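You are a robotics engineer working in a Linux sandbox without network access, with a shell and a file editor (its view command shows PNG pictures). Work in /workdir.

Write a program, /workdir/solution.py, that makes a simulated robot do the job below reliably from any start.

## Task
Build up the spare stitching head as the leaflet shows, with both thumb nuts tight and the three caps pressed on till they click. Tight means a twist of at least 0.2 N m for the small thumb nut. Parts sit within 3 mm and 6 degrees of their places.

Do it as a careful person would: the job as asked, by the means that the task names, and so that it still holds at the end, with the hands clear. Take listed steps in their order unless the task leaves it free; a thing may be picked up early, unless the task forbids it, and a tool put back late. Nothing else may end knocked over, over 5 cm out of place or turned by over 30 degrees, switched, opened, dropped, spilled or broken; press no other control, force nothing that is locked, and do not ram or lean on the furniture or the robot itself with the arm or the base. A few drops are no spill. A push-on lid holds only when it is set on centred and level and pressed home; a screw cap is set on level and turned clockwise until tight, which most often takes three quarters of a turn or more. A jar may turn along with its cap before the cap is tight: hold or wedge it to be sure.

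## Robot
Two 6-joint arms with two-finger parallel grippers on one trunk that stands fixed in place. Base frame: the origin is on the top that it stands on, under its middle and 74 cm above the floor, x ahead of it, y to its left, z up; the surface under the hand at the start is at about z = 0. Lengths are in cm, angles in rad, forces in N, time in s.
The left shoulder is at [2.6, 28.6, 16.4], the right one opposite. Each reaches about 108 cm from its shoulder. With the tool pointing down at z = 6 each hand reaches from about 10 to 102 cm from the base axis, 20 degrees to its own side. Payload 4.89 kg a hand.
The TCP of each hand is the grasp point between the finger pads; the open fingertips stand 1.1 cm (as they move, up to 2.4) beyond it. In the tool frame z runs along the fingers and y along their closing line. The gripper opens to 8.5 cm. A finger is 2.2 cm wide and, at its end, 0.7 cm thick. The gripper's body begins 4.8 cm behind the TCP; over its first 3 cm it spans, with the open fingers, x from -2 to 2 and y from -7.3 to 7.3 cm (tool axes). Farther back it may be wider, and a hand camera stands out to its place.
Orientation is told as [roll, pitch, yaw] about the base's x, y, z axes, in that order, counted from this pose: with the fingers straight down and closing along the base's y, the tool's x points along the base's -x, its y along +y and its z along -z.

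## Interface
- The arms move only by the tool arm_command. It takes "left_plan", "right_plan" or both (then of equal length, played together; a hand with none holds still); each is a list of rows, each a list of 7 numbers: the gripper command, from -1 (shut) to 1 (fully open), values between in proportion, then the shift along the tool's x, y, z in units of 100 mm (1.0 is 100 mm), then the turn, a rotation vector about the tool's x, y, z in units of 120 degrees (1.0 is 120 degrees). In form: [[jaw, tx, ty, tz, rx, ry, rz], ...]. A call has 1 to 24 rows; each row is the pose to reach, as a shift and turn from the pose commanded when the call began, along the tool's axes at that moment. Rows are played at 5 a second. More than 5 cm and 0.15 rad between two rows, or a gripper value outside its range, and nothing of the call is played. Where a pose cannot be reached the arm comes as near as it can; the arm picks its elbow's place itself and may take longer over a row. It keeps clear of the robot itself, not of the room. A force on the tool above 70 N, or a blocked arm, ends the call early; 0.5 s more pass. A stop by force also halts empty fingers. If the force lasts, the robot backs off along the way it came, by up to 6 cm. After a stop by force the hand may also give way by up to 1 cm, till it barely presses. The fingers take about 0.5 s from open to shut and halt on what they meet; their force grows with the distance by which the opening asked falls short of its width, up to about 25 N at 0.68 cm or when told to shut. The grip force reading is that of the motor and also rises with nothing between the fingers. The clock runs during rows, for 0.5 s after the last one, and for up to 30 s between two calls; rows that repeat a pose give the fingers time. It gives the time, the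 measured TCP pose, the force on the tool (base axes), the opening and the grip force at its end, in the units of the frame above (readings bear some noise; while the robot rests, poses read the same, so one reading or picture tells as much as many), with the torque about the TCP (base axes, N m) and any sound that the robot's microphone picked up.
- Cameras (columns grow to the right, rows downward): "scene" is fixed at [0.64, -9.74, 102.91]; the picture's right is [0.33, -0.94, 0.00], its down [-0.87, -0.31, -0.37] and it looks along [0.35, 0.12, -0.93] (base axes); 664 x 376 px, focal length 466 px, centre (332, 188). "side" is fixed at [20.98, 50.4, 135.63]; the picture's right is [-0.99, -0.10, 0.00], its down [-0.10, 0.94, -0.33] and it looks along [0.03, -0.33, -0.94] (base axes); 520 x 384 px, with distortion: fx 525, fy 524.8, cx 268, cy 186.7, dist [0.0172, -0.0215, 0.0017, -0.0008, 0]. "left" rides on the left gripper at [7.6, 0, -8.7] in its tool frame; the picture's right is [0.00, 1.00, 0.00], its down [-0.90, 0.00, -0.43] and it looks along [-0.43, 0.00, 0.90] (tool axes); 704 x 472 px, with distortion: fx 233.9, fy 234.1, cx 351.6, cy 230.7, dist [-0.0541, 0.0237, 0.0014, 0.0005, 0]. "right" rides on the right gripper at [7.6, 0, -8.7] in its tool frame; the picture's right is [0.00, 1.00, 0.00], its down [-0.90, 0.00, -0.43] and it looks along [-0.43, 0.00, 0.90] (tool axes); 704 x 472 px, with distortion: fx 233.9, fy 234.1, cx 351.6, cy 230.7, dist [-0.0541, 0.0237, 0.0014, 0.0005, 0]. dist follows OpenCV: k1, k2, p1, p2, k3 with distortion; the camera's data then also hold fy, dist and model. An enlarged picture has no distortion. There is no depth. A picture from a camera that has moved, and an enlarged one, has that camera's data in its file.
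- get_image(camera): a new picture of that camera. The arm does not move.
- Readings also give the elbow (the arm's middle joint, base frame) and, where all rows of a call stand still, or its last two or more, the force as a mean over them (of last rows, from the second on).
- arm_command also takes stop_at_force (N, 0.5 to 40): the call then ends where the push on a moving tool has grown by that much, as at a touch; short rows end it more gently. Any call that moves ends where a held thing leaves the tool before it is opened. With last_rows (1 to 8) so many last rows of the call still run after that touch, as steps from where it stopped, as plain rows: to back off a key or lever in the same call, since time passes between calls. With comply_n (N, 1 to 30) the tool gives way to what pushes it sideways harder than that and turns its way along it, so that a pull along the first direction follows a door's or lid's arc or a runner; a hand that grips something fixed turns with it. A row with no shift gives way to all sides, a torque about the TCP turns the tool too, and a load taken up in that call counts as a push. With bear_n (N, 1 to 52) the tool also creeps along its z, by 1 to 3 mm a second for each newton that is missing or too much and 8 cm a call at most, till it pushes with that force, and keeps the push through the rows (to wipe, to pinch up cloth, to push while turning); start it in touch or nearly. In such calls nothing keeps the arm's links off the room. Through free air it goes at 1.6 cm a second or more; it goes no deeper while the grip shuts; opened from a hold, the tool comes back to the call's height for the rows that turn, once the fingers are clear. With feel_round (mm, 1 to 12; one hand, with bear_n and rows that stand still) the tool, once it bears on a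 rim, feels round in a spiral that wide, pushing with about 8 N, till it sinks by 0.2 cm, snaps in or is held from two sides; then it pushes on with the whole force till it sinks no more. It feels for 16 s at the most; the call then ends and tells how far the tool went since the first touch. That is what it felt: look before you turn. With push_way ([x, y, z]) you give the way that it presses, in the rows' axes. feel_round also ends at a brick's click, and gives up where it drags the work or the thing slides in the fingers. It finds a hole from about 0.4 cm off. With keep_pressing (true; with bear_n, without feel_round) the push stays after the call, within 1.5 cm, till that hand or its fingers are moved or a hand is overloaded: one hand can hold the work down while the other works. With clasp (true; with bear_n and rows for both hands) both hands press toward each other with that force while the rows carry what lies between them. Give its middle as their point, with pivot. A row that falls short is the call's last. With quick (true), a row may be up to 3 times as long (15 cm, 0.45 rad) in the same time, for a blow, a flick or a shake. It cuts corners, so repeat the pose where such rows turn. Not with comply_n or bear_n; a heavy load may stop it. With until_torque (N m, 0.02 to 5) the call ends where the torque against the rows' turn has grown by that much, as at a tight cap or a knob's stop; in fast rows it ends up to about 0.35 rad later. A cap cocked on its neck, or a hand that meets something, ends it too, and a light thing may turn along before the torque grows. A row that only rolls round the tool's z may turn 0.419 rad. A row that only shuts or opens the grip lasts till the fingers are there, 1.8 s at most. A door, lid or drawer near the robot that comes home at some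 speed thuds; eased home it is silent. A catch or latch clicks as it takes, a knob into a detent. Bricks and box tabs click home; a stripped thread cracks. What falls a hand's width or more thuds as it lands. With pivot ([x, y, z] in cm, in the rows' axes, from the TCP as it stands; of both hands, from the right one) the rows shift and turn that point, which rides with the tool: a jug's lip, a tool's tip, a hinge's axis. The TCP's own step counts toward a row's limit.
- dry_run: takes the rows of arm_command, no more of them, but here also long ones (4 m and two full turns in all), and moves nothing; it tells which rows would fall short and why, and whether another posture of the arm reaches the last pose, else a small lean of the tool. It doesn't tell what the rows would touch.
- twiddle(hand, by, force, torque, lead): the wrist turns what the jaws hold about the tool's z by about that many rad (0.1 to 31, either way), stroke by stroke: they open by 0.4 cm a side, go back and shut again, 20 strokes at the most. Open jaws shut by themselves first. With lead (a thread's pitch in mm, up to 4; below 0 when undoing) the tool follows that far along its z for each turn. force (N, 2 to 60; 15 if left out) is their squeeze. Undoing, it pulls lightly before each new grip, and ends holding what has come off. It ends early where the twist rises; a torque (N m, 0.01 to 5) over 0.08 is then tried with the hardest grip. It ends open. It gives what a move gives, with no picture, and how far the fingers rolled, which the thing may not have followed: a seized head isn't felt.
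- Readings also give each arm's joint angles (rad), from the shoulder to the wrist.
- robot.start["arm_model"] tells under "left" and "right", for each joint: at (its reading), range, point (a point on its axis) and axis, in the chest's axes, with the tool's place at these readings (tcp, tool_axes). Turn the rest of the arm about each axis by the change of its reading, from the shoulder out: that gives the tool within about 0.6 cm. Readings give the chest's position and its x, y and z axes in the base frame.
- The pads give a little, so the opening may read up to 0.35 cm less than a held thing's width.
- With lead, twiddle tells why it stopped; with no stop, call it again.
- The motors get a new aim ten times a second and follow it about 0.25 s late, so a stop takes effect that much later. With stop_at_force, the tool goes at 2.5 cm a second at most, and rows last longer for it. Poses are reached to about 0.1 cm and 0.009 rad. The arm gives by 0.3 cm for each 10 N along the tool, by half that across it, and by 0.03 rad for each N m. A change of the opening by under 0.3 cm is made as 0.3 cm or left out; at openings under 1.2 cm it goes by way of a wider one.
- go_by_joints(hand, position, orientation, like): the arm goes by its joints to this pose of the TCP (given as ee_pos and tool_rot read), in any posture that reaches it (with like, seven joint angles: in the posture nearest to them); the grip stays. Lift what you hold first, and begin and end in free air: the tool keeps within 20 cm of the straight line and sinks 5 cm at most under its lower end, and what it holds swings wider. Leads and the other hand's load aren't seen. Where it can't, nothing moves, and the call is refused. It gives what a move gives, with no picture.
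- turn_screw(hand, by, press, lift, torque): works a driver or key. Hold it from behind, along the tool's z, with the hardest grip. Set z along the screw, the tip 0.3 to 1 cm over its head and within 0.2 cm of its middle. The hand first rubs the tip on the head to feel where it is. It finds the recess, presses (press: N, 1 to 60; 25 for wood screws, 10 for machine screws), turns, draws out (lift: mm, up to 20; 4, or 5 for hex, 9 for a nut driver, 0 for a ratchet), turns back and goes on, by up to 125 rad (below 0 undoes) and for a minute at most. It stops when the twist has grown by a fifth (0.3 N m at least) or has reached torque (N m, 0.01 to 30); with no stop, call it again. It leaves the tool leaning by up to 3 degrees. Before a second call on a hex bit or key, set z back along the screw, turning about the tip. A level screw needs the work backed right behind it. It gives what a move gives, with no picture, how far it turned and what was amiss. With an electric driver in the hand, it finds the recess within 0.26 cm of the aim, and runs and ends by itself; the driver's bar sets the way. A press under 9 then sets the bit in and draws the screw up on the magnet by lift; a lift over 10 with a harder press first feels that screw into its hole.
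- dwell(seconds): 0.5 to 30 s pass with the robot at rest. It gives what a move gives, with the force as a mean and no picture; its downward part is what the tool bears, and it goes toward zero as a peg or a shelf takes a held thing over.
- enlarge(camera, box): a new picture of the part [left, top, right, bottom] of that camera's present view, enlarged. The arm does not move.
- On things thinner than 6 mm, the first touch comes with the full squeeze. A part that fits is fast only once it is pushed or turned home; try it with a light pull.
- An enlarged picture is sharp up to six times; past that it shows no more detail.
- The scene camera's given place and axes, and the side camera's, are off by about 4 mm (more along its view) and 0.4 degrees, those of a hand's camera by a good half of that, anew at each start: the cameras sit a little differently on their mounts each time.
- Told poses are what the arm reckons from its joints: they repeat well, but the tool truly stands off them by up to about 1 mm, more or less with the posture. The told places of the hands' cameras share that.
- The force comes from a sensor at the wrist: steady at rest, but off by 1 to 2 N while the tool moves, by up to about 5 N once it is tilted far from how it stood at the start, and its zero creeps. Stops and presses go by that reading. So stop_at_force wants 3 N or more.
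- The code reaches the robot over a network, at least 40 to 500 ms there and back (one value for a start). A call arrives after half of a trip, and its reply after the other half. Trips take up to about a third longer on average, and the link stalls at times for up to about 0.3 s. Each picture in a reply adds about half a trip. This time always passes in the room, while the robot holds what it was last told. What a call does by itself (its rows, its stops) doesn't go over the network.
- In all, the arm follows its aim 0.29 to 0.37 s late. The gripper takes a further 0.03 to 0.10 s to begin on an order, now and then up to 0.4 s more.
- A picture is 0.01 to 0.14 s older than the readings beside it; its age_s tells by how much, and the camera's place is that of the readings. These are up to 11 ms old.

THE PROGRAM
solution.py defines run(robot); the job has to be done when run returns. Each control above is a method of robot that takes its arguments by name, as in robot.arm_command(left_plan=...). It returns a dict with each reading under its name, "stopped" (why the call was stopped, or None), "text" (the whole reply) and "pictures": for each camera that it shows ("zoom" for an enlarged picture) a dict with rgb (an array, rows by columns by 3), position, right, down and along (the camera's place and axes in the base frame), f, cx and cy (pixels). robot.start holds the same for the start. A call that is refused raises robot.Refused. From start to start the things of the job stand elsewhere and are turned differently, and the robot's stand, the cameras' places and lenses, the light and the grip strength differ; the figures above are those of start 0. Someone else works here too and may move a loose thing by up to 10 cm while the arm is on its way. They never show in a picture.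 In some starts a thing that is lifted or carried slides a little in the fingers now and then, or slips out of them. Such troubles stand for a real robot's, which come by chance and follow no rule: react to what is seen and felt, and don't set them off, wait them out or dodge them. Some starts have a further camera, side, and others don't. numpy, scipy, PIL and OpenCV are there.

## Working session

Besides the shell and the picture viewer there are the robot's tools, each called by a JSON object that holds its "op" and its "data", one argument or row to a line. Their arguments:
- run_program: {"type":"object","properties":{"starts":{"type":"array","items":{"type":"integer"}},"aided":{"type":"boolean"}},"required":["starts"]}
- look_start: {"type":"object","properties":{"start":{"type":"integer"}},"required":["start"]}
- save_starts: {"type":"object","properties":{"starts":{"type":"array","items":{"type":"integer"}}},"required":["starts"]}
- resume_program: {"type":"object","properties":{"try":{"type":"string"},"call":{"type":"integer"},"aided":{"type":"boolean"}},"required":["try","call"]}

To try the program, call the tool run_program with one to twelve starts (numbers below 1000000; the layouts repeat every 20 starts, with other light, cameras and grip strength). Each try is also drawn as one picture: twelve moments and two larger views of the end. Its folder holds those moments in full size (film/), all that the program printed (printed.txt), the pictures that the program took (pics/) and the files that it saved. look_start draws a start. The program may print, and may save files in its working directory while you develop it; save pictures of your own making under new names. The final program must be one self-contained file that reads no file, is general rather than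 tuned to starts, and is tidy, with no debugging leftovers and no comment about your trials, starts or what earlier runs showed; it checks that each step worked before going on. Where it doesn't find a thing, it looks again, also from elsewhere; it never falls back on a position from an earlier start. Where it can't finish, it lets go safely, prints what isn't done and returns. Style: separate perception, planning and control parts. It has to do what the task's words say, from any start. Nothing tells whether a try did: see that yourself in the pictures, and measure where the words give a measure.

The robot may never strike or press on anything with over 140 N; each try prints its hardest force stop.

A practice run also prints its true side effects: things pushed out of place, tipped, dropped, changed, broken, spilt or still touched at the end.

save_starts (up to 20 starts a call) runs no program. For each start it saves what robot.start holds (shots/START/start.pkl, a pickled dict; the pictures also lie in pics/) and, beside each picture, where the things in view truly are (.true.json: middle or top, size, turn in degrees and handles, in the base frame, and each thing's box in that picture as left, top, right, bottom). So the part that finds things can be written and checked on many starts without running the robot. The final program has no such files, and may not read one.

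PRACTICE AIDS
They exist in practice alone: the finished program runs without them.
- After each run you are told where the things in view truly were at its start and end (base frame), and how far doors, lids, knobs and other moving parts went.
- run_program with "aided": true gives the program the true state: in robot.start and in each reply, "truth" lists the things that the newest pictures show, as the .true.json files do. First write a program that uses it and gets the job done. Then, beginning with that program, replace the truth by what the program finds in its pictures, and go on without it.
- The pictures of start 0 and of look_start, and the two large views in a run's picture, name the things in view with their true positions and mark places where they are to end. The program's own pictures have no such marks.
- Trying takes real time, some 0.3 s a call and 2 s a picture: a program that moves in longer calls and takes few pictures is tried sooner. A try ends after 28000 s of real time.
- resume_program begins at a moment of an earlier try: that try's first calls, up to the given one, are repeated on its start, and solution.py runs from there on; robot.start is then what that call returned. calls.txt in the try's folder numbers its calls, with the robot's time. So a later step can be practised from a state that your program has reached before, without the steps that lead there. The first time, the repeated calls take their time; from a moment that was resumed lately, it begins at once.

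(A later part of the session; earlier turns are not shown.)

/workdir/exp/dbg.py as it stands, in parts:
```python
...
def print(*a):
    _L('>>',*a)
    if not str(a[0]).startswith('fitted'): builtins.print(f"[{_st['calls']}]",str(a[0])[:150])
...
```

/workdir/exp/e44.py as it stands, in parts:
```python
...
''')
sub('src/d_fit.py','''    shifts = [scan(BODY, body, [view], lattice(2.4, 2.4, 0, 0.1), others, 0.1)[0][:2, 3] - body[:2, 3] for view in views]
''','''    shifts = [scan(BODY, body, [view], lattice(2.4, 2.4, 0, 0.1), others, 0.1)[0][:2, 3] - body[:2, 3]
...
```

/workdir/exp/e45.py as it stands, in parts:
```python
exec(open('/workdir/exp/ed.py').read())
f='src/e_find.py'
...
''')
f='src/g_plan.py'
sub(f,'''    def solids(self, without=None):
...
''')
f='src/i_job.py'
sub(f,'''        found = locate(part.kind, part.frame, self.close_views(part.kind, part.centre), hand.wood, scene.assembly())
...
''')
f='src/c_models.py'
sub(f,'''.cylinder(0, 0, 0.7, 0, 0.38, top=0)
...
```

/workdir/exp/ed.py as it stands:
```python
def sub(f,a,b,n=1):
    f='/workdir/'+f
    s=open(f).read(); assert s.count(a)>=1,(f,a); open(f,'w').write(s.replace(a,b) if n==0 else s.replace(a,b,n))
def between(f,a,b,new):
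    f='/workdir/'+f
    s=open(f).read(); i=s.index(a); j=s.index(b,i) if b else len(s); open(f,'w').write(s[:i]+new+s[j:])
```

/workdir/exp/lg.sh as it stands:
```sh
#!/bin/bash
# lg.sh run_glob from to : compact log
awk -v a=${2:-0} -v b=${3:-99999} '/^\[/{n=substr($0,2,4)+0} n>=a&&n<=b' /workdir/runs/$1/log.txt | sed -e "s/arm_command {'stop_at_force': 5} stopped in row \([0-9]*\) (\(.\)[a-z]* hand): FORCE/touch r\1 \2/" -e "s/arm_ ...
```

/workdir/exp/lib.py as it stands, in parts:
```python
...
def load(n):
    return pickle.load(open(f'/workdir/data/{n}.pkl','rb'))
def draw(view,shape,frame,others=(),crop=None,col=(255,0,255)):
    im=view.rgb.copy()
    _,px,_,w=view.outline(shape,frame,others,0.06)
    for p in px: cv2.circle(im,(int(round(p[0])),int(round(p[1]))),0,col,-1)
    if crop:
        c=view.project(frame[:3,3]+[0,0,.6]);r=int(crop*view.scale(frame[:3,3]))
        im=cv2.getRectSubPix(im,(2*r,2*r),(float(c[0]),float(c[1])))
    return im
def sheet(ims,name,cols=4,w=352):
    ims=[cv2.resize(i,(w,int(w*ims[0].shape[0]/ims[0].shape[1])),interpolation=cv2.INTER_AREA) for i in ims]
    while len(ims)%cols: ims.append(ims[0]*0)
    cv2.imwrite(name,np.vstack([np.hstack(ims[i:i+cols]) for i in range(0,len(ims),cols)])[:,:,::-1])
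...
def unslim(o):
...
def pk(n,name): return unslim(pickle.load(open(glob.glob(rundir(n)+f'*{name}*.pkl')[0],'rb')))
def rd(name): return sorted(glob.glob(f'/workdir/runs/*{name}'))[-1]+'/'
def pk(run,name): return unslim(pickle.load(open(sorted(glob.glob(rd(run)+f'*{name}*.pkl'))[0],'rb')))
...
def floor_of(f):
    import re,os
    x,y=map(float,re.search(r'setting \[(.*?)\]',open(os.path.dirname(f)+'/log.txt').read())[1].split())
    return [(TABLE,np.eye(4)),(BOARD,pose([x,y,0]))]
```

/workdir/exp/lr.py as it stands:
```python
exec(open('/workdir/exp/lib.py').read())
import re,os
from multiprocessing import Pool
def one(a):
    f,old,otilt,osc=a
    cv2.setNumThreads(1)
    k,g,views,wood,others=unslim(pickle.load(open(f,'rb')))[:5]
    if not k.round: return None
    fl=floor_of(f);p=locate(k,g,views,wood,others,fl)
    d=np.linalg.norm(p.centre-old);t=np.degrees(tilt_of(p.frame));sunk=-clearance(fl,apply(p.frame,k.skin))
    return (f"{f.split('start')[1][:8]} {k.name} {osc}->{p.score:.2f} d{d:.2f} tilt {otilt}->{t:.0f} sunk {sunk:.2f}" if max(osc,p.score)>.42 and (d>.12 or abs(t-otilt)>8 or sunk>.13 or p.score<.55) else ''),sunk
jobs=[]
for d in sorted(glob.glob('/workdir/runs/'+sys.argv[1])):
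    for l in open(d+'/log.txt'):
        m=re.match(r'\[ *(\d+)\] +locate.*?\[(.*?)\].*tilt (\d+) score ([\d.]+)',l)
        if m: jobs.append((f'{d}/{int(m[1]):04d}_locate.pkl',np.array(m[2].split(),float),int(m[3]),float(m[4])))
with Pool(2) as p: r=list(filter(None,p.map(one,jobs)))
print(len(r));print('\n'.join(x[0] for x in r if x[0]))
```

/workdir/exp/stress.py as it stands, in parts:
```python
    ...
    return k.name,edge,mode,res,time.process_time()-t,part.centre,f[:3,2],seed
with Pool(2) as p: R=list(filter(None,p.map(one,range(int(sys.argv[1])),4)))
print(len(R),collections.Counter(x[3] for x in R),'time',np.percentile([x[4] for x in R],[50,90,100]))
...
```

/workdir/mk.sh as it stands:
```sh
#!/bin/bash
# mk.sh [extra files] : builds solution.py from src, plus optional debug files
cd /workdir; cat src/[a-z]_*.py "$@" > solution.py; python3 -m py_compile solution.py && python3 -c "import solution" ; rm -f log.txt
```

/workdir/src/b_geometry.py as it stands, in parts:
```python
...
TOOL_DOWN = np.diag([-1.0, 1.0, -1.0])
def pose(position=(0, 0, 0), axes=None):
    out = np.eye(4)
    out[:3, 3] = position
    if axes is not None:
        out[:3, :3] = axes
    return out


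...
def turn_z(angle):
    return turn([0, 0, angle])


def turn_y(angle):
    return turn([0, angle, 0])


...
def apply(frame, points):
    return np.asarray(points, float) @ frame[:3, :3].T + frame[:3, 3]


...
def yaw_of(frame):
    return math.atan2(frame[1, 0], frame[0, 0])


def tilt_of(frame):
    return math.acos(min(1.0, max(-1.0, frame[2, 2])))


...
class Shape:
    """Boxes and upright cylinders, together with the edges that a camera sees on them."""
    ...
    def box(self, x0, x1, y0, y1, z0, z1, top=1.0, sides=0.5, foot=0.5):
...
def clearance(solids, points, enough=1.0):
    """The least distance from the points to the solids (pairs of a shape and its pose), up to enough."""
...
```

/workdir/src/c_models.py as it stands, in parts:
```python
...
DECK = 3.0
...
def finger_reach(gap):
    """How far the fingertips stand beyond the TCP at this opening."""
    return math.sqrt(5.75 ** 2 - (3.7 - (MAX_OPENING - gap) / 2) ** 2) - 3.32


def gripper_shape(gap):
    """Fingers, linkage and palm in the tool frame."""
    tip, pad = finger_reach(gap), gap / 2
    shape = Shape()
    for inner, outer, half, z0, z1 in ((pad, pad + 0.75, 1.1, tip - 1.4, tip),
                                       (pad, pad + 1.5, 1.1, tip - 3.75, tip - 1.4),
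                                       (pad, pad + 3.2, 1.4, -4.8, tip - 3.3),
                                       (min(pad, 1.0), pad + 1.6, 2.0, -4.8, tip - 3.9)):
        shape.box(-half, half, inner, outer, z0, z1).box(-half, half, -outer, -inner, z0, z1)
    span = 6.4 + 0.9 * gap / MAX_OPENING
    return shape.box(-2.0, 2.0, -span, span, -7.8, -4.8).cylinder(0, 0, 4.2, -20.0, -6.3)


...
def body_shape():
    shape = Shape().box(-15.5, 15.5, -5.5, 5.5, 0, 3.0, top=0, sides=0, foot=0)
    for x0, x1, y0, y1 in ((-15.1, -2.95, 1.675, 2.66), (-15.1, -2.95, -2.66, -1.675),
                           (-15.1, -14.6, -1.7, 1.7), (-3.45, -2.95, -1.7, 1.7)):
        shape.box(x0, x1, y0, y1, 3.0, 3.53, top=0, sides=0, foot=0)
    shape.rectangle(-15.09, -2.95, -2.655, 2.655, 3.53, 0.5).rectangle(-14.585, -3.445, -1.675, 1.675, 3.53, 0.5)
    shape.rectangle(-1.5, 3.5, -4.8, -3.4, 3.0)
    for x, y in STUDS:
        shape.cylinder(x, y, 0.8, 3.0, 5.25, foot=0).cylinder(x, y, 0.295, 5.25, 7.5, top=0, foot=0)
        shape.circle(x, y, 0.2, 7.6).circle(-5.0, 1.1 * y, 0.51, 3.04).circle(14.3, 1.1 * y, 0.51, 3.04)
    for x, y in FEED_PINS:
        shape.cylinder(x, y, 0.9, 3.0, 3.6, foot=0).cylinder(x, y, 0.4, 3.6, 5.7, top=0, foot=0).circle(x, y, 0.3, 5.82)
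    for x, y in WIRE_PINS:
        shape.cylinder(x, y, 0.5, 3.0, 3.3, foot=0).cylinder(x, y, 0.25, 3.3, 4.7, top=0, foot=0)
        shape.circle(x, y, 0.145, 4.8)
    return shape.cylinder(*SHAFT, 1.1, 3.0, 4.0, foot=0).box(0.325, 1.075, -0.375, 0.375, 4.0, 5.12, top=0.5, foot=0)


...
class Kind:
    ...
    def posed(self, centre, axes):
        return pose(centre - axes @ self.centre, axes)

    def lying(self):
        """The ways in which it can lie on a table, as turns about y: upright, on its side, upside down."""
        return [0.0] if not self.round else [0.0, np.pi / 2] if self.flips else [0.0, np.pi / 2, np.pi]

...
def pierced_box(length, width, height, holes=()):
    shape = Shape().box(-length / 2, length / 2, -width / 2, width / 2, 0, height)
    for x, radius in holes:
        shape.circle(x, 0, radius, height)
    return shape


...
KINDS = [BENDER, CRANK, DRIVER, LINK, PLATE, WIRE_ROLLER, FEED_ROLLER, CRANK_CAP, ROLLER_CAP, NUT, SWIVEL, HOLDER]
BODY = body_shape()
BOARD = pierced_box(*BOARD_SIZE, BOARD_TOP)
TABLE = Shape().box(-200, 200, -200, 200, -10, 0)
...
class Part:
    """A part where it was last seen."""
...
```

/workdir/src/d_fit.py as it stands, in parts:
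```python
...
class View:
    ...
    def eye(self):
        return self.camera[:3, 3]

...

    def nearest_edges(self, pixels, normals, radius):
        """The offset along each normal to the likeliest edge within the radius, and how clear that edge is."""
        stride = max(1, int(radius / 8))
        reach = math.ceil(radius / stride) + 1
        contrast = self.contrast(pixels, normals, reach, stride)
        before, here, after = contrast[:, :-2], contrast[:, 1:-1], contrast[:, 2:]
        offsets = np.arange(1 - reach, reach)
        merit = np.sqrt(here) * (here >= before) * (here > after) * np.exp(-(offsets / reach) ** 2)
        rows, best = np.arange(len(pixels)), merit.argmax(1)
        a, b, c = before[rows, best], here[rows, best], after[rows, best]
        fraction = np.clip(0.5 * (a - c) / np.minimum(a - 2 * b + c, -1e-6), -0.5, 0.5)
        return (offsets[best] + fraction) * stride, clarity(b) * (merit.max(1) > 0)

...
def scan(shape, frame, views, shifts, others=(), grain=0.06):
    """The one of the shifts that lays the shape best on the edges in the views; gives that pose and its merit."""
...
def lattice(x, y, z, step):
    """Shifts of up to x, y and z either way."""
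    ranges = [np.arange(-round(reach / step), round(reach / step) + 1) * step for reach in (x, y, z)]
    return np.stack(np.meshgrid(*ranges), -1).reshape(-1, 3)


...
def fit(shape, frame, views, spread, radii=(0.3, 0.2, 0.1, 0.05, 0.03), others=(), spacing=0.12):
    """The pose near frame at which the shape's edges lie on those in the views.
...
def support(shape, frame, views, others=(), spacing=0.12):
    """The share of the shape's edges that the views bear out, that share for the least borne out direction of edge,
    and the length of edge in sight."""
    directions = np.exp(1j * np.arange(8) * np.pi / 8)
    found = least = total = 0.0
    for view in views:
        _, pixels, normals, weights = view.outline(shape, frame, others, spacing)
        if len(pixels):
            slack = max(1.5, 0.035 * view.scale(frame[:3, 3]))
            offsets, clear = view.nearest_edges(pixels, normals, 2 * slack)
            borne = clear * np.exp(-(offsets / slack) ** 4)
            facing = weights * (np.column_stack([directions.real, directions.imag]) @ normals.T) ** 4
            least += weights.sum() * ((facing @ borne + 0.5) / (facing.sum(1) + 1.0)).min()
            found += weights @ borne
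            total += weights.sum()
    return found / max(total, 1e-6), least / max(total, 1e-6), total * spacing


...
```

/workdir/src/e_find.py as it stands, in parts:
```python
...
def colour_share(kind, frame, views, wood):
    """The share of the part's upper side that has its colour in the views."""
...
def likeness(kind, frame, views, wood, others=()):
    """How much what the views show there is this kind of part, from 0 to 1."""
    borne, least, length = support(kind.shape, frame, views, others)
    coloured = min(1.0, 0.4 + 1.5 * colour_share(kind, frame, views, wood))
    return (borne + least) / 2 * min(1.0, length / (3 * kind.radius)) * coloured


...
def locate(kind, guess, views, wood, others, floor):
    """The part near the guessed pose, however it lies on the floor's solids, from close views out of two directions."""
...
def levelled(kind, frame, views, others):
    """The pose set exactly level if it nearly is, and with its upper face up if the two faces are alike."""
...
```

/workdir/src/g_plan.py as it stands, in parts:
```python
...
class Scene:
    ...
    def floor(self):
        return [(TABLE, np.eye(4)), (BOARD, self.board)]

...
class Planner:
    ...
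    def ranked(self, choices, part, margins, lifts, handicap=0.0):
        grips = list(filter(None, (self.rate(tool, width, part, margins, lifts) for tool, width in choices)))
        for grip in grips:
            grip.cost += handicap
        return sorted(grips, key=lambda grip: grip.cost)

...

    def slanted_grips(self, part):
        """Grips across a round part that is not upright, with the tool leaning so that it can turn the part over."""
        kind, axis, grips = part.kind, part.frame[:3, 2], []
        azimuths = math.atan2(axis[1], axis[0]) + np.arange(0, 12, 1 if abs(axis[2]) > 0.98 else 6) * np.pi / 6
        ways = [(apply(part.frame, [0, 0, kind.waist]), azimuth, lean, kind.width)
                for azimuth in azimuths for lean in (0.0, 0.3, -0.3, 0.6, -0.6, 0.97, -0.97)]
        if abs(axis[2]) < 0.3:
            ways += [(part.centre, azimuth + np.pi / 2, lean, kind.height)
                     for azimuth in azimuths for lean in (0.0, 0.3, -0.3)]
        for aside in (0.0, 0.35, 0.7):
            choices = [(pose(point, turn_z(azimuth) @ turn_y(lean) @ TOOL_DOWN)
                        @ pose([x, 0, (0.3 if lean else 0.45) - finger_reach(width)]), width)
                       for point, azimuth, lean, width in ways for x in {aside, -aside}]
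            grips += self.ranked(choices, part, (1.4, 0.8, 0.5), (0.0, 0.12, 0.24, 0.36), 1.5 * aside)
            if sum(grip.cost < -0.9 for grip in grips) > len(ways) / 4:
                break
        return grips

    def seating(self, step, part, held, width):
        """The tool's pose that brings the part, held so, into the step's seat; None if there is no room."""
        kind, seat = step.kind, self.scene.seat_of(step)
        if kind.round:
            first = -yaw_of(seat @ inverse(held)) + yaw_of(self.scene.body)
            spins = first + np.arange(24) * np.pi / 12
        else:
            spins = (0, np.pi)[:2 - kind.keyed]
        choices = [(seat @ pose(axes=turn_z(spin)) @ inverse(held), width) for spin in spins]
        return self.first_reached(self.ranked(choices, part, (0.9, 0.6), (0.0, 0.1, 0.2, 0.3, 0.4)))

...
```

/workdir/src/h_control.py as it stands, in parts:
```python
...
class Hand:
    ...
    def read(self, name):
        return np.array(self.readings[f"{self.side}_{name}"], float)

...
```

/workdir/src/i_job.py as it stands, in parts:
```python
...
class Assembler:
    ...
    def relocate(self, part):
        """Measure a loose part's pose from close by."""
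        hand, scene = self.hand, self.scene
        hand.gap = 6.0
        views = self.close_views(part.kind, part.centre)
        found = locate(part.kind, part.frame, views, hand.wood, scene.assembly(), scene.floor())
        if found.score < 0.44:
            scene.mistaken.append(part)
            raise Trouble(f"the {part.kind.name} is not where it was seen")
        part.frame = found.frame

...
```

View /workdir/v/a.png

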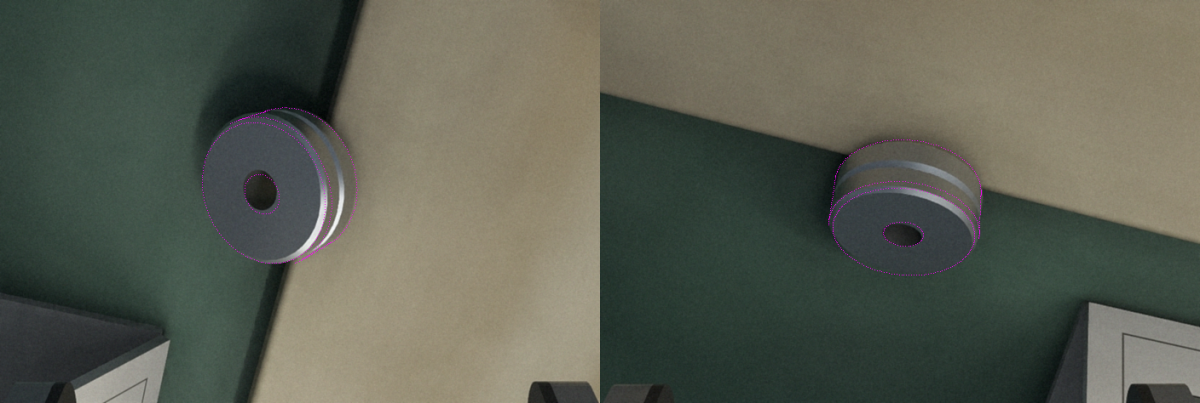

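```bash
cd /workdir; export OMP_NUM_THREADS=1; cat > exp/e46.py <<'EOF'
exec(open('/workdir/exp/ed.py').read())
f='src/g_plan.py'
between(f,'    def slanted_grips(','    def seating(','''    def slanted_grips(self, part):
        """Grips across a round part that is not upright, with the tool leaning so that it can turn the part over.

        Where there is little room, they are off centre, or askew so that the closing fingers swing the part round.
        """
        kind, axis, grips = part.kind, part.frame[:3, 2], []
        azimuths = math.atan2(axis[1], axis[0]) + np.array([0, np.pi])
        if abs(axis[2]) > 0.98:
            azimuths = yaw_of(self.scene.board) + np.arange(12) * np.pi / 6
        ways = [(apply(part.frame, [0, 0, kind.waist]), azimuth, lean, kind.width)
                for azimuth in azimuths for lean in (0.0, 0.3, -0.3, 0.6, -0.6, 0.97, -0.97)]
        if abs(axis[2]) < 0.3:
            ways += [(part.centre, azimuth + np.pi / 2, lean, kind.height)
                     for azimuth in azimuths for lean in (0.0, 0.3, -0.3)]
        for aside, askew in ((0.0, 0.0), (0.35, 0.0), (0.7, 0.0), (0.5, 0.35), (0.5, 0.7)):
            if sum(grip.cost < -0.9 for grip in grips) > len(ways) / 4 or askew and grips:
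                break
            choices = [(pose(point, turn_z(azimuth + skew) @ turn_y(lean) @ TOOL_DOWN)
                        @ pose([x, 0, (0.3 if lean else 0.45) - finger_reach(width)]), width)
                       for point, azimuth, lean, width in ways for x in {aside, -aside} for skew in {askew, -askew}]
            grips += self.ranked(choices, part, (1.4,) if askew else (1.4, 0.8, 0.5), np.arange(4) * 0.12, 1.5 * aside)
        return grips

''')
f='src/d_fit.py'
sub(f,'''    def nearest_edges(self, pixels, normals, radius):
        """The offset along each normal to the likeliest edge within the radius, and how clear that edge is."""
        stride = max(1, int(radius / 8))
''','''    def nearest_edges(self, pixels, normals, radius, stride=1):
        """The offset along each normal to the likeliest edge within the radius, and how clear that edge is."""
        stride = max(stride, int(radius / 8))
''')
sub(f,'view.nearest_edges(pixels, normals, 2 * slack)','view.nearest_edges(pixels, normals, 2 * slack, STR(slack))')
EOF
python3 exp/e46.py
cat > exp/st.py <<'EOF'
exec(open('/workdir/exp/lib.py').read())
import re,os
from multiprocessing import Pool
STR=lambda s:1
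def one(a):
    global STR
    f,old=a
    cv2.setNumThreads(0)
    k,g,views,wood,others=unslim(pickle.load(open(f,'rb')))[:5]
    STR=lambda s:1
    p=locate(k,g,views,wood,others,floor_of(f));r=[]
    for fn in (lambda s:1,lambda s:s/1.5,lambda s:s/1.1):
        STR=fn;r.append(likeness(k,p.frame,views,wood,others))
    return r,f.split('start')[1][:8],k.name
jobs=[]
for d in sorted(glob.glob('/workdir/runs/01[78]_*')+glob.glob('/workdir/runs/021_*')):
    for l in open(d+'/log.txt'):
        m=re.match(r'\[ *(\d+)\] +locate.*score ([\d.]+)',l)
        if m and .2<float(m[2])<.63 and not('203' in d and int(m[1])>900): jobs.append((f'{d}/{int(m[1]):04d}_locate.pkl',float(m[2])))
with Pool(2) as p: r=sorted(p.map(one,jobs))
for x in r: print(np.array(x[0]),*x[1:])
EOF
time timeout 500 python3 exp/st.py
```

```text
[0.13 0.14 0.12] 211/0445 feed roller
[0.13 0.14 0.13] 211/0654 feed roller
[0.15 0.16 0.13] 210/0349 feed roller
[0.17 0.17 0.14] 204/0320 feed roller
[0.17 0.18 0.15] 211/0898 feed roller
[0.17 0.19 0.18] 211/0685 feed roller
[0.18 0.19 0.17] 211/0827 feed roller
[0.2  0.21 0.19] 211/0620 feed roller
[0.21 0.22 0.18] 210/0318 feed roller
[0.22 0.23 0.19] 204/0354 feed roller
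[0.26 0.27 0.25] 220/0638 roller cap
[0.27 0.3  0.28] 203/0858 thumb nut
[0.29 0.29 0.27] 210/0506 roller cap
[0.3  0.31 0.31] 203/0827 thumb nut
[0.33 0.34 0.33] 235/0714 thumb nut
[0.43 0.44 0.42] 200/0439 feed roller
[0.51 0.51 0.49] 214/0071 bender bar
[0.55 0.56 0.54] 216/0794 roller cap
[0.56 0.56 0.52] 203/0258 wire roller
[0.56 0.57 0.55] 216/0760 roller cap
[0.59 0.6  0.58] 215/0112 crank arm
[0.61 0.61 0.62] 217/0149 driver bar
[0.62 0.63 0.63] 216/0559 roller cap
[0.65 0.66 0.66] 205/0553 thumb nut
[0.74 0.74 0.73] 201/0071 bender bar
real	0m35.637s
user	1m0.141s
sys	0m5.646s
```

```bash
cd /workdir; export OMP_NUM_THREADS=1; cat > exp/e47.py <<'EOF'
exec(open('/workdir/exp/ed.py').read())
f='src/d_fit.py'
sub(f,'radius, stride=1):\n        """The offset','radius):\n        """The offset')
sub(f,'max(stride, int(radius / 8))','max(1, int(radius / 8))')
sub(f,', STR(slack))',')')
sub('src/i_job.py','found.score < 0.44','found.score < 0.38')
EOF
python3 exp/e47.py; W=250 exp/lg.sh 021_start235 684 740 | grep -A1 -E "survey|locate" | head -12
cat > exp/v1.py <<'EOF'
exec(open('/workdir/exp/lib.py').read())
ims=[]
for run,n in [('021_start235','0714_locate'),('018_start214','0071_locate')]:
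    k,g,views,wood,others=pk(run,n)
    p=locate(k,g,views,wood,others,floor_of(rd(run)+'x'))
    print(p.score,p.centre,apply(g,k.centre),support(k.shape,p.frame,views,others),colour_share(k,p.frame,views,wood))
    ims+=[draw(v,k.shape,p.frame,others) for v in views]
sheet(ims,'v/a.png',2,600)
EOF
python3 exp/v1.py; sed -i 's/range(int(sys.argv\[1\])),4/eval(sys.argv[1]),1/' exp/stress.py; time timeout 400 python3 exp/stress.py '[241,119,11,65,197]+list(range(300,600))'
```

```text
[ 706] survey body [32.09 13.02 1.2 ] -90 leaf [(array([54.77, 1.52]), array([-3.42, 38.88]))] 
swivel's holder 46.5,14.0 0.87 t4; thumb nut 28.0,13.7 0.56 t88; wire swivel 43.7,14.7 0.96 t180
[ 714] locate thumb nut [26.72 13.22 5.72] moved [-1.23 -0.52 0.21] tilt 93 score 0.32
[ 714] >> the thumb nut is not where it was seen; looking again
--
[ 737] survey body [32.12 12.93 1.2 ] -90 leaf [(array([54.77, 6.08]), array([-7.53, 34.47]))] 
swivel's holder 46.7,14.0 0.80 t4; thumb nut 54.4,-10.9 0.83 t27; wire swivel 43.7,14.7 0.97 t180
0.33348760330866645 [27.52 13.81  5.92] [27.96 13.74  5.51] (np.float64(0.3712320266457826), np.float64(0.29574317997155025), np.float64(23.75794989470529)) 0.4074074074074074
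0.25626129570582995 [54.11 39.88  1.35] [54.05 39.87  0.7 ] (np.float64(0.5602245534923578), np.float64(0.46482062933096335), np.float64(113.39562432670097)) 1.0
228 Counter({'fit': 103, 'move0': 55, 'move1': 32, 'move-0': 24, 'move-1': 14}) time [0.79 4.21 6.98]
real	2m38.783s
user	5m7.361s
sys	0m0.168s
```

View /workdir/v/a.png

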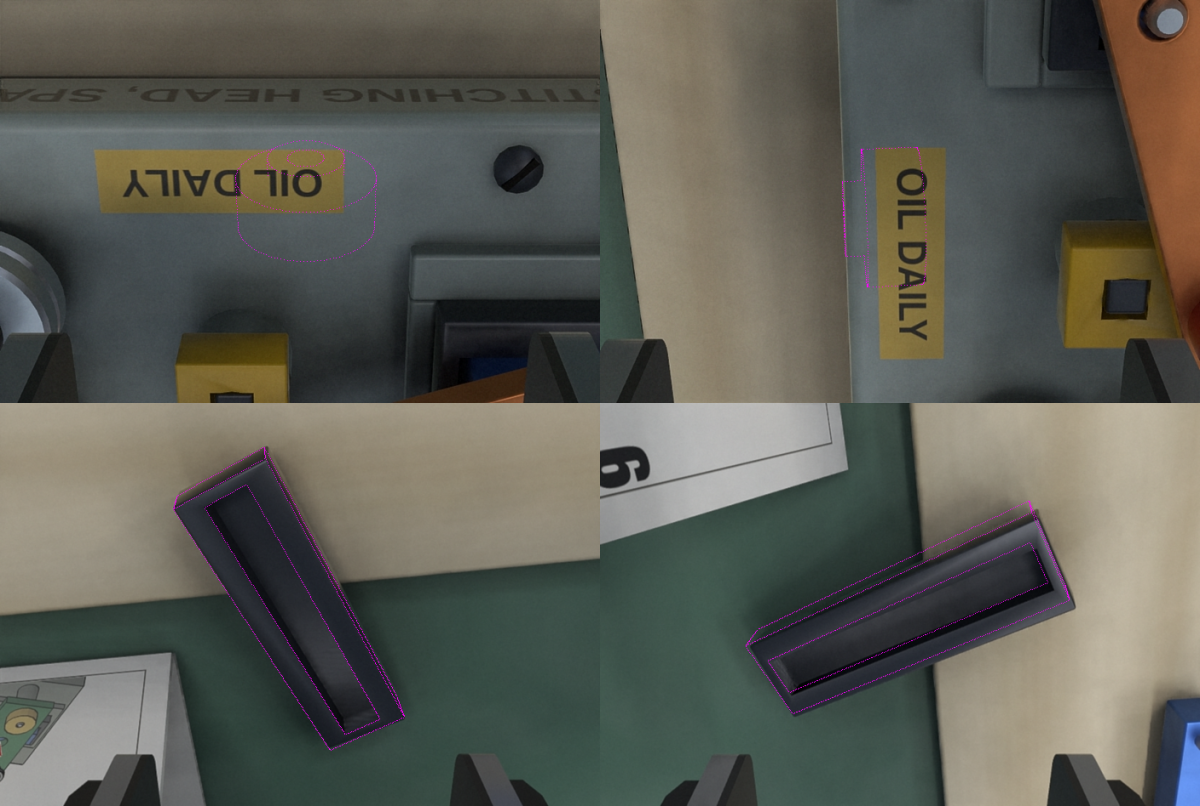

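```bash
cd /workdir; export OMP_NUM_THREADS=1; cat > exp/e48.py <<'EOF'
exec(open('/workdir/exp/ed.py').read())
f='src/e_find.py'
between(f,'def locate(','def levelled(','''def orientations(kind, guess):
    """How a part may lie: the plain ways, and the leaning ones."""
    ways = np.arange(16) * np.pi / 8
    if kind.round:
        plain = [turn_y(lying) for lying in kind.lying() if lying != np.pi / 2]
        tilts = (0.5, np.pi / 2) if kind.flips else (0.5, np.pi / 2, np.pi - 0.5)
        return [guess[:3, :3], *plain], [turn_z(way) @ turn_y(tilt) for tilt in tilts for way in ways]
    plain = [turn_z(yaw_of(guess) + half + slight / kind.radius)
             for half in (0, np.pi)[:1 + kind.keyed] for slight in (-0.25, 0, 0.25)]
    leans = [turn_z(way) @ turn_y(tilt) @ turn_z(-way) for tilt in (0.14, 0.26, 0.42) for way in ways[::2]]
    return [guess[:3, :3], *plain], [axes @ lean for axes in plain for lean in leans]


def locate(kind, guess, views, wood, others, floor):
    """The part near the guessed pose, however it lies on the floor's solids, from close views out of two directions."""
    centre, best = apply(guess, kind.centre), Part(kind, guess)
    shifts = lattice(max(1.5, 0.3 * kind.length), 1.5, 0.75, 0.15) @ turn_z(yaw_of(guess)).T
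    for turns in orientations(kind, guess):
        trials = [scan(kind.shape, kind.posed(centre, axes), views, shifts, others, 0.07) for axes in turns]
        for frame, _ in sorted(trials, key=lambda trial: -trial[1])[:6]:
            frame = fit(kind.shape, frame, views, [0.5] * 3 + [0.3] * 3, (0.2, 0.15, 0.1, 0.07, 0.05, 0.03), others)
            sunk = -clearance(floor, apply(frame, kind.skin))
            score = likeness(kind, frame, views, wood, others) * (1 - np.clip(2 * (sunk - 0.15), 0, 0.5))
            if score > best.score:
                best = Part(kind, frame, score)
        if best.score > 0.78:
            break
    best.frame = levelled(kind, best.frame, views, others)
    return best


''')
EOF
python3 exp/e48.py; sed -i 's/^    if not k.round: return None/    t0=time.process_time()/; s/sunk {sunk:.2f}"/sunk {sunk:.2f} z{p.centre[2]:.2f} {time.process_time()-t0:.0f}s"/; s/setNumThreads(1)/setNumThreads(0)/' exp/lr.py; time timeout 570 python3 exp/lr.py '018_*'
```

```text
222
204/0065 bender bar 0.83->0.78 d0.01 tilt 4->4 sunk 0.15 z1.87 13s
204/0320 feed roller 0.49->0.24 d0.63 tilt 85->85 sunk 0.25 z1.50 1s
205/0071 bender bar 0.75->0.72 d0.15 tilt 4->0 sunk 0.05 z1.85 13s
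210/0071 bender bar 0.87->0.77 d0.00 tilt 2->2 sunk 0.19 z1.79 13s
210/0506 roller cap 0.44->0.29 d0.01 tilt 77->77 sunk -0.54 z1.50 1s
211/0654 feed roller 0.45->0.27 d2.90 tilt 89->80 sunk -0.53 z2.33 1s
211/0685 feed roller 0.43->0.20 d2.91 tilt 89->89 sunk -0.58 z2.30 1s
214/0071 bender bar 0.57->0.35 d0.23 tilt 8->8 sunk 0.33 z1.43 13s
real	3m14.526s
user	5m39.396s
sys	0m32.741s
```

```bash
cd /workdir; export OMP_NUM_THREADS=1; python3 - <<'EOF'
import json,glob
for n in (14,4,10,5):
    for f in glob.glob(f'/workdir/shots/{n}/pics/*scene.true.json')+glob.glob(f'/workdir/shots/{n}/*scene*.true.json'):
        d=json.load(open(f));d=d if isinstance(d,list) else list(d.values())[0]
        print(n,[{k:v for k,v in t.items() if k!='box'} for t in d if 'bender' in t['name']])
EOF
cat > exp/v1.py <<'EOF'
exec(open('/workdir/exp/lib.py').read())
ims=[]
for run,n in [('018_start214','0071_locate'),('018_start210','0071_locate')]:
    k,g,views,wood,others=pk(run,n);fl=floor_of(rd(run)+'x')
    p=locate(k,g,views,wood,others,fl)
    print(p.score,p.centre,p.frame[:3,2],fl[1][1][:3,3],apply(g,k.centre),support(k.shape,p.frame,views,others),[support(k.shape,p.frame,[v],others)[0] for v in views])
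    ims+=[draw(v,k.shape,p.frame,others) for v in views]
sheet(ims,'v/a.png',2,704)
EOF
python3 exp/v1.py
```

```text
0.34582042914049543 [53.91 40.05  1.43] [ 0.13 -0.    0.99] [37.12 12.8   0.  ] [54.05 39.87  0.7 ] (np.float64(0.5617576274450157), np.float64(0.5100705087219445), np.float64(114.04809735015256)) [np.float64(0.3092684875890884), np.float64(0.8030050225099095)]
0.7693969235954066 [43.63 40.09  1.79] [ 0.04 -0.01  1.  ] [31.95 12.87  0.  ] [43.56 40.11  1.86] (np.float64(0.8655021924538862), np.float64(0.79490733204736), np.float64(109.2137935291262)) [np.float64(0.8678914143468868), np.float64(0.8628217091396447)]Traceback (most recent call last):
  File "<stdin>", line 5, in <module>
TypeError: 'float' object is not iterable
```

View /workdir/v/a.png

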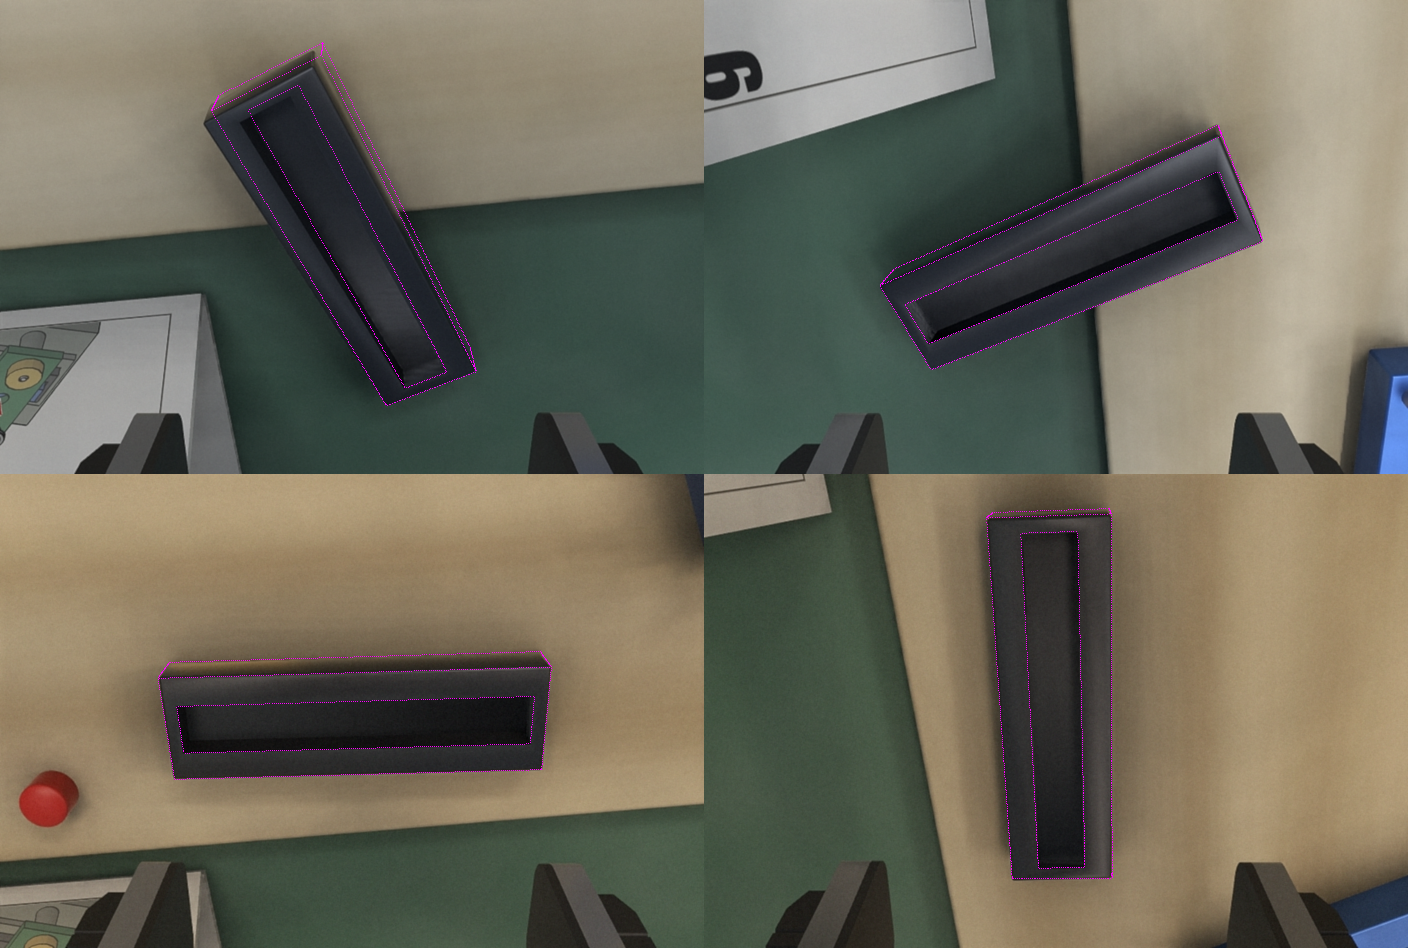

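```bash
cd /workdir; export OMP_NUM_THREADS=1; sed -i 's/1.5, 0.75, 0.15) @ turn_z/1.5, 1.35, 0.15) @ turn_z/' src/e_find.py; python3 exp/v1.py; time timeout 560 python3 exp/lr.py '017_*'
```

```text
0.4549859255726577 [53.88 39.9   1.75] [0.15 0.04 0.99] [37.12 12.8   0.  ] [54.05 39.87  0.7 ] (np.float64(0.585038468459015), np.float64(0.32493338268630045), np.float64(113.15084763920443)) [np.float64(0.46997214746675364), np.float64(0.6947082514894184)]
0.7693969235954066 [43.63 40.09  1.79] [ 0.04 -0.01  1.  ] [31.95 12.87  0.  ] [43.56 40.11  1.86] (np.float64(0.8655021924538862), np.float64(0.79490733204736), np.float64(109.2137935291262)) [np.float64(0.8678914143468868), np.float64(0.8628217091396447)]
67
201/0071 bender bar 0.59->0.73 d1.71 tilt 3->3 sunk 0.10 z1.88 22s
real	1m51.823s
user	3m11.580s
sys	0m27.198s
```

```bash
cd /workdir; export OMP_NUM_THREADS=1; cat > exp/v2.py <<'EOF'
exec(open('/workdir/exp/lib.py').read())
k,g,views,wood,others=pk('018_start214','0071_locate');fl=floor_of(rd('018_start214')+'x')
centre=apply(g,k.centre);shifts=lattice(3.3,1.5,1.35,.15)@turn_z(yaw_of(g)).T
for turns in orientations(k,g):
    tr=sorted([scan(k.shape,k.posed(centre,a),views,shifts,others,0.07) for a in turns],key=lambda t:-t[1])[:6]
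    for f0,m in tr:
        o=[]
        for rescan in (0,1):
          for radii in ((0.2,0.15,0.1,0.07,0.05,0.03),(0.45,0.3,0.2,0.15,0.1,0.07,0.05,0.03)):
            f=scan(k.shape,f0,views,lattice(.6,.6,.6,.1),others,.07)[0] if rescan else f0
            f=fit(k.shape,f,views,[.5]*3+[.3]*3,radii,others);o.append(f"{likeness(k,f,views,wood,others):.2f} {apply(f,k.centre)} {np.degrees(tilt_of(f)):.0f}")
        print(round(m,2),' | '.join(o))
    print()
EOF
python3 exp/v2.py; W=250 exp/lg.sh 018_start214 60 100
```

```text
0.45 0.37 [54.01 39.9   1.53] 3 | 0.40 [54.   39.88  1.47] 7 | 0.36 [54.03 39.9   1.48] 3 | 0.64 [54.   39.96  1.69] 10
0.45 0.47 [53.87 40.09  1.31] 7 | 0.53 [53.91 40.04  1.45] 8 | 0.43 [53.96 40.04  1.49] 7 | 0.64 [54.   39.96  1.69] 10
0.44 0.40 [54.   39.85  1.41] 6 | 0.40 [53.99 39.88  1.47] 7 | 0.39 [54.01 39.87  1.51] 7 | 0.64 [54.   39.96  1.69] 10
0.44 0.42 [54.   39.83  1.35] 5 | 0.40 [53.99 39.88  1.46] 7 | 0.36 [54.   39.87  1.35] 6 | 0.64 [54.   39.96  1.69] 10

0.51 0.45 [53.88 39.9   1.75] 9 | 0.64 [54.   39.95  1.7 ] 10 | 0.54 [53.91 40.05  1.42] 8 | 0.64 [54.   39.96  1.69] 10
0.49 0.51 [54.11 39.88  1.35] 8 | 0.64 [54.   39.96  1.69] 10 | 0.64 [54.   39.95  1.7 ] 10 | 0.64 [54.   39.95  1.7 ] 10
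0.46 0.44 [53.91 40.06  1.41] 12 | 0.64 [54.   39.96  1.69] 10 | 0.63 [53.97 39.94  1.72] 11 | 0.64 [53.99 39.95  1.7 ] 10
0.46 0.51 [53.96 40.09  1.39] 9 | 0.64 [54.   39.96  1.7 ] 10 | 0.63 [53.99 39.95  1.7 ] 10 | 0.64 [53.99 39.95  1.7 ] 10
0.45 0.40 [53.82 39.83  1.59] 6 | 0.64 [54.   39.95  1.7 ] 10 | 0.43 [54.07 39.89  1.43] 7 | 0.64 [54.   39.96  1.69] 10
0.45 0.49 [53.89 40.06  1.38] 7 | 0.64 [53.99 39.95  1.7 ] 10 | 0.46 [53.96 40.1   1.36] 7 | 0.63 [53.99 39.95  1.7 ] 10

[ 71] locate bender bar [54.04 39.86 1.38] moved [-0.01 -0.01 0.68] tilt 8 score 0.57
[ 79] picked left gap 4.6 cost -1.65 lean 8 op 3.23 F 38.5 held [0.03 0. 2.35]
[ 83] measure_hold [ 0.04 0.06 -0.17] [0. 0. 0.] 0.75
[ 84] measure_body [0.08 0.06 0.01] 0.67
[ 86] touch r19 l
[ 87] feel [-0.03, -0.11, -0.35] ok
[ 87] inserted [ 0.12 -0.03 0.05]
[ 97] inspect bender bar [ 0.06 -0.09 0.05] 2.8 0.82 312
[ 97] >> fitted the bender bar
```

```bash
cd /workdir; export OMP_NUM_THREADS=1; cat > exp/e49.py <<'EOF'
exec(open('/workdir/exp/ed.py').read())
f='src/e_find.py'
sub(f,'''    for turns in orientations(kind, guess):
''','''    radii = (0.45, 0.3, 0.2, 0.15, 0.1, 0.07, 0.05, 0.03)[0 if kind.radius > 3 else 2:]
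    for turns in orientations(kind, guess):
''')
sub(f,'''            frame = fit(kind.shape, frame, views, [0.5] * 3 + [0.3] * 3, (0.2, 0.15, 0.1, 0.07, 0.05, 0.03), others)
''','''            frame = scan(kind.shape, frame, views, lattice(0.6, 0.6, 0.6, 0.1), others, 0.07)[0]
            frame = fit(kind.shape, frame, views, [0.5, 0.5, 0.5, 0.3, 0.3, 0.3], radii, others)
''')
sub(f,'best.score > 0.78','best.score > 0.7')
EOF
python3 exp/e49.py; time timeout 570 python3 exp/lr.py '01[78]_*'
```

```text
289
201/0071 bender bar 0.59->0.73 d1.71 tilt 3->3 sunk 0.10 z1.88 1s
216/0794 roller cap 0.61->0.54 d0.01 tilt 0->0 sunk 0.05 z0.55 1s
204/0065 bender bar 0.83->0.78 d0.01 tilt 4->4 sunk 0.15 z1.87 2s
204/0320 feed roller 0.49->0.24 d0.58 tilt 85->85 sunk 0.25 z1.50 2s
210/0071 bender bar 0.87->0.77 d0.00 tilt 2->2 sunk 0.19 z1.79 2s
210/0506 roller cap 0.44->0.29 d1.07 tilt 77->77 sunk -1.00 z2.17 2s
211/0654 feed roller 0.45->0.28 d2.96 tilt 89->80 sunk -0.73 z2.52 2s
211/0685 feed roller 0.43->0.25 d3.11 tilt 89->90 sunk -0.74 z2.45 2s
214/0071 bender bar 0.57->0.64 d0.33 tilt 8->10 sunk 0.08 z1.70 22s
real	3m40.994s
user	5m59.353s
sys	0m42.990s
```

```bash
cd /workdir; export OMP_NUM_THREADS=1; time timeout 570 python3 exp/lr.py '021_*'; ./mk.sh exp/dbg.py; awk 'length>120{print FILENAME":"FNR": "length}' src/*.py
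```

```text
210
203/0720 thumb nut 0.71->0.70 d0.41 tilt 0->180 sunk -0.05 z1.95 0s
203/0771 thumb nut 0.8->0.73 d0.40 tilt 0->180 sunk 0.00 z1.90 0s
203/0954 thumb nut 0.41->0.50 d2.00 tilt 87->87 sunk -1.00 z3.98 2s
203/1202 thumb nut 0.32->0.46 d0.69 tilt 88->87 sunk -1.00 z3.89 2s
203/1233 thumb nut 0.25->0.74 d0.80 tilt 91->93 sunk -0.23 z2.75 1s
218/0065 bender bar 0.74->0.73 d0.01 tilt 3->3 sunk 0.16 z1.84 2s
235/0071 bender bar 0.78->0.78 d0.00 tilt 2->2 sunk 0.15 z1.81 1s
real	2m31.510s
user	3m50.407s
sys	0m26.501s
```

```bash
cd /workdir; export OMP_NUM_THREADS=1; cat > exp/v1.py <<'EOF'
exec(open('/workdir/exp/lib.py').read())
ims=[]
for run,n in [('021_start203','0954_locate'),('021_start203','1202_locate'),('021_start203','1233_locate')]:
    k,g,views,wood,others=pk(run,n);fl=floor_of(rd(run)+'x')
    p=locate(k,g,views,wood,others,fl)
    print(p.score,p.centre,apply(g,k.centre),support(k.shape,p.frame,views,others),[support(k.shape,p.frame,[v],others)[::2] for v in views])
    ims+=[draw(v,k.shape,p.frame,others) for v in views]
sheet(ims,'v/a.png',2,500)
EOF
python3 exp/v1.py
```

```text
0.49688819052541583 [28.   13.29  3.98] [28.03 13.62  5.47] (np.float64(0.5339515635441919), np.float64(0.4598248175066397), np.float64(11.919953545411813)) [(np.float64(0.34510555916084285), np.float64(5.794718427626833)), (np.float64(0.7126074682630977), np.float64(6.125235117784982))]
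0.46076001198461947 [27.99 11.22  3.89] [28.02 11.56  5.48] (np.float64(0.503499493588658), np.float64(0.4180205303805809), np.float64(10.7376162810973)) [(np.float64(0.2939505394248668), np.float64(5.2518742567773105)), (np.float64(0.7041149715000246), np.float64(5.485742024319989))]
0.7374068015289468 [37.   22.6   2.75] [38.57 24.39  2.48] (np.float64(0.974811921194984), np.float64(0.5000016818629094), np.float64(5.534879955324377)) [(0.0, 0.0), (np.float64(0.974811921194984), np.float64(5.534879955324377))]
```

View /workdir/v/a.png

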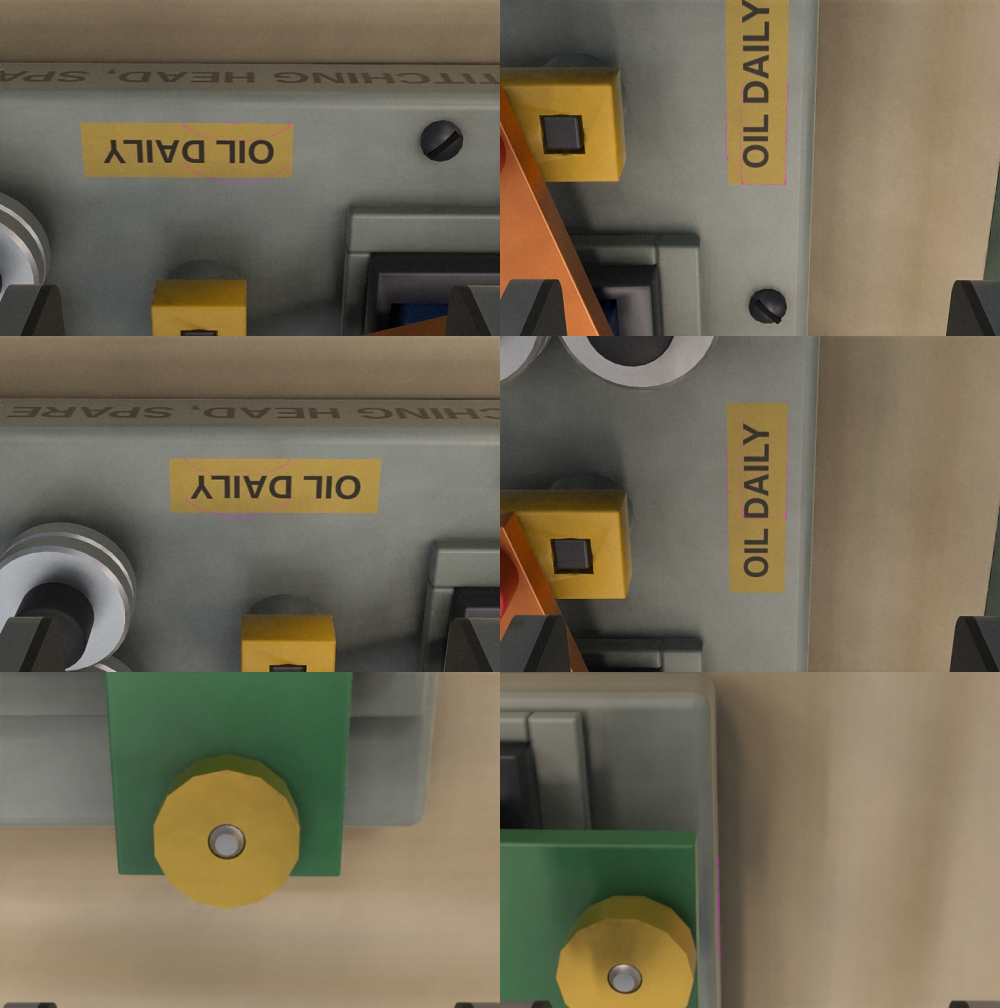

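```bash
cd /workdir; export OMP_NUM_THREADS=1; cat > exp/e50.py <<'EOF'
exec(open('/workdir/exp/ed.py').read())
sub('src/c_models.py','''    shape = Shape().box(-15.5, 15.5, -5.5, 5.5, 0, 3.0, top=0, sides=0, foot=0)
''','''    shape = Shape()
    shape.boxes += BLOCK.boxes
''')
sub('src/c_models.py','BODY = body_shape()\n','BLOCK = pierced_box(31.0, 11.0, DECK)\nBODY = body_shape()\n')
sub('src/g_plan.py','return [(TABLE, np.eye(4)), (BOARD, self.board)]','return [(TABLE, np.eye(4)), (BOARD, self.board), (BLOCK, self.body)]')
sub('src/e_find.py','np.clip(2 * (sunk - 0.15), 0, 0.5)','np.clip(2 * (sunk - 0.15), 0, 0.8)')
sub('exp/lib.py','''    return [(TABLE,np.eye(4)),(BOARD,pose([x,y,0]))]''','''    return [(TABLE,np.eye(4)),(BOARD,pose([x,y,0])),(BLOCK,unslim(pickle.load(open(sorted(glob.glob(os.path.dirname(f)+'/*locate.pkl'))[0],'rb')))[4][0][1])]''')
EOF
python3 exp/e50.py; python3 exp/v1.py | cut -c1-60; ./mk.sh exp/dbg.py; grep -n "def run\|resume\|fitted" exp/*.py | grep -v "e[0-9]*\.py" | head; ls exp
```

```text
0.2192237546347636 [27.99 13.09  5.  ] [28.03 13.62  5.47] (
0.19571401547431233 [28.03 11.32  5.57] [28.02 11.56  5.48] 
0.14748136030578932 [37.   22.6   2.75] [38.57 24.39  2.48] 
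exp/dbg.py:9:    if not str(a[0]).startswith('fitted'): builtins.print(f"[{_st['calls']}]",str(a[0])[:150])
exp/dbg.py:48:_meth(Scene,'update_setting',lambda r,s,t:('setting',s.board[:2,3],s.body[:3,3],round(support(BODY,s.body,[max((top.view for top in t), key=lambda view: view.outline(BODY, s.body, spacing=0.5)[3].sum())],placed(s.fitted,s.body))[0],2)),lambda s,t:_dump('setting',[t]))
exp/dbg.py:62:def run(robot):
exp/lib.py:32:def rundir(n): return sorted(glob.glob(f'/workdir/runs/{int(n):03d}_*'))[0]+'/'
exp/lib.py:37:    s=Scene();s.fitted={st:st.seat for st in LEAFLET_STEPS[:nfit]};s.update_setting(tops);return s
exp/stress.py:7:full=dict(s.fitted)
exp/stress.py:17:    s.fitted={a:a.seat for a in LEAFLET_STEPS[:n]}
exp/sv.py:8:    nf=sum('>> fitted' in l and int(l[1:5])<=call for l in open(d+'/log.txt') if l[0]=='[')
exp/t1.py:1:def run(robot):
exp/t2.py:1:def run(robot):
base0.py
body.pkl
body.py
body2.pkl
body2.py
c1.py
c2.py
c3.py
cal.pkl
d1.py
d2.py
d3.py
dbg.py
dims.py
e1.py
e2.py
e3.py
e40.py
e41.py
e42.py
e43.py
e44.py
e45.py
e46.py
e47.py
e48.py
e49.py
e50.py
ed.py
g1.py
g2.py
lb.py
lc.py
lg.sh
lib.py
lr.py
neg.py
ortho.py
p1.py
parts.py
sh.py
st.py
stress.py
sv.py
t1.py
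t2.py
t_cap.py
v1.py
v2.py
```

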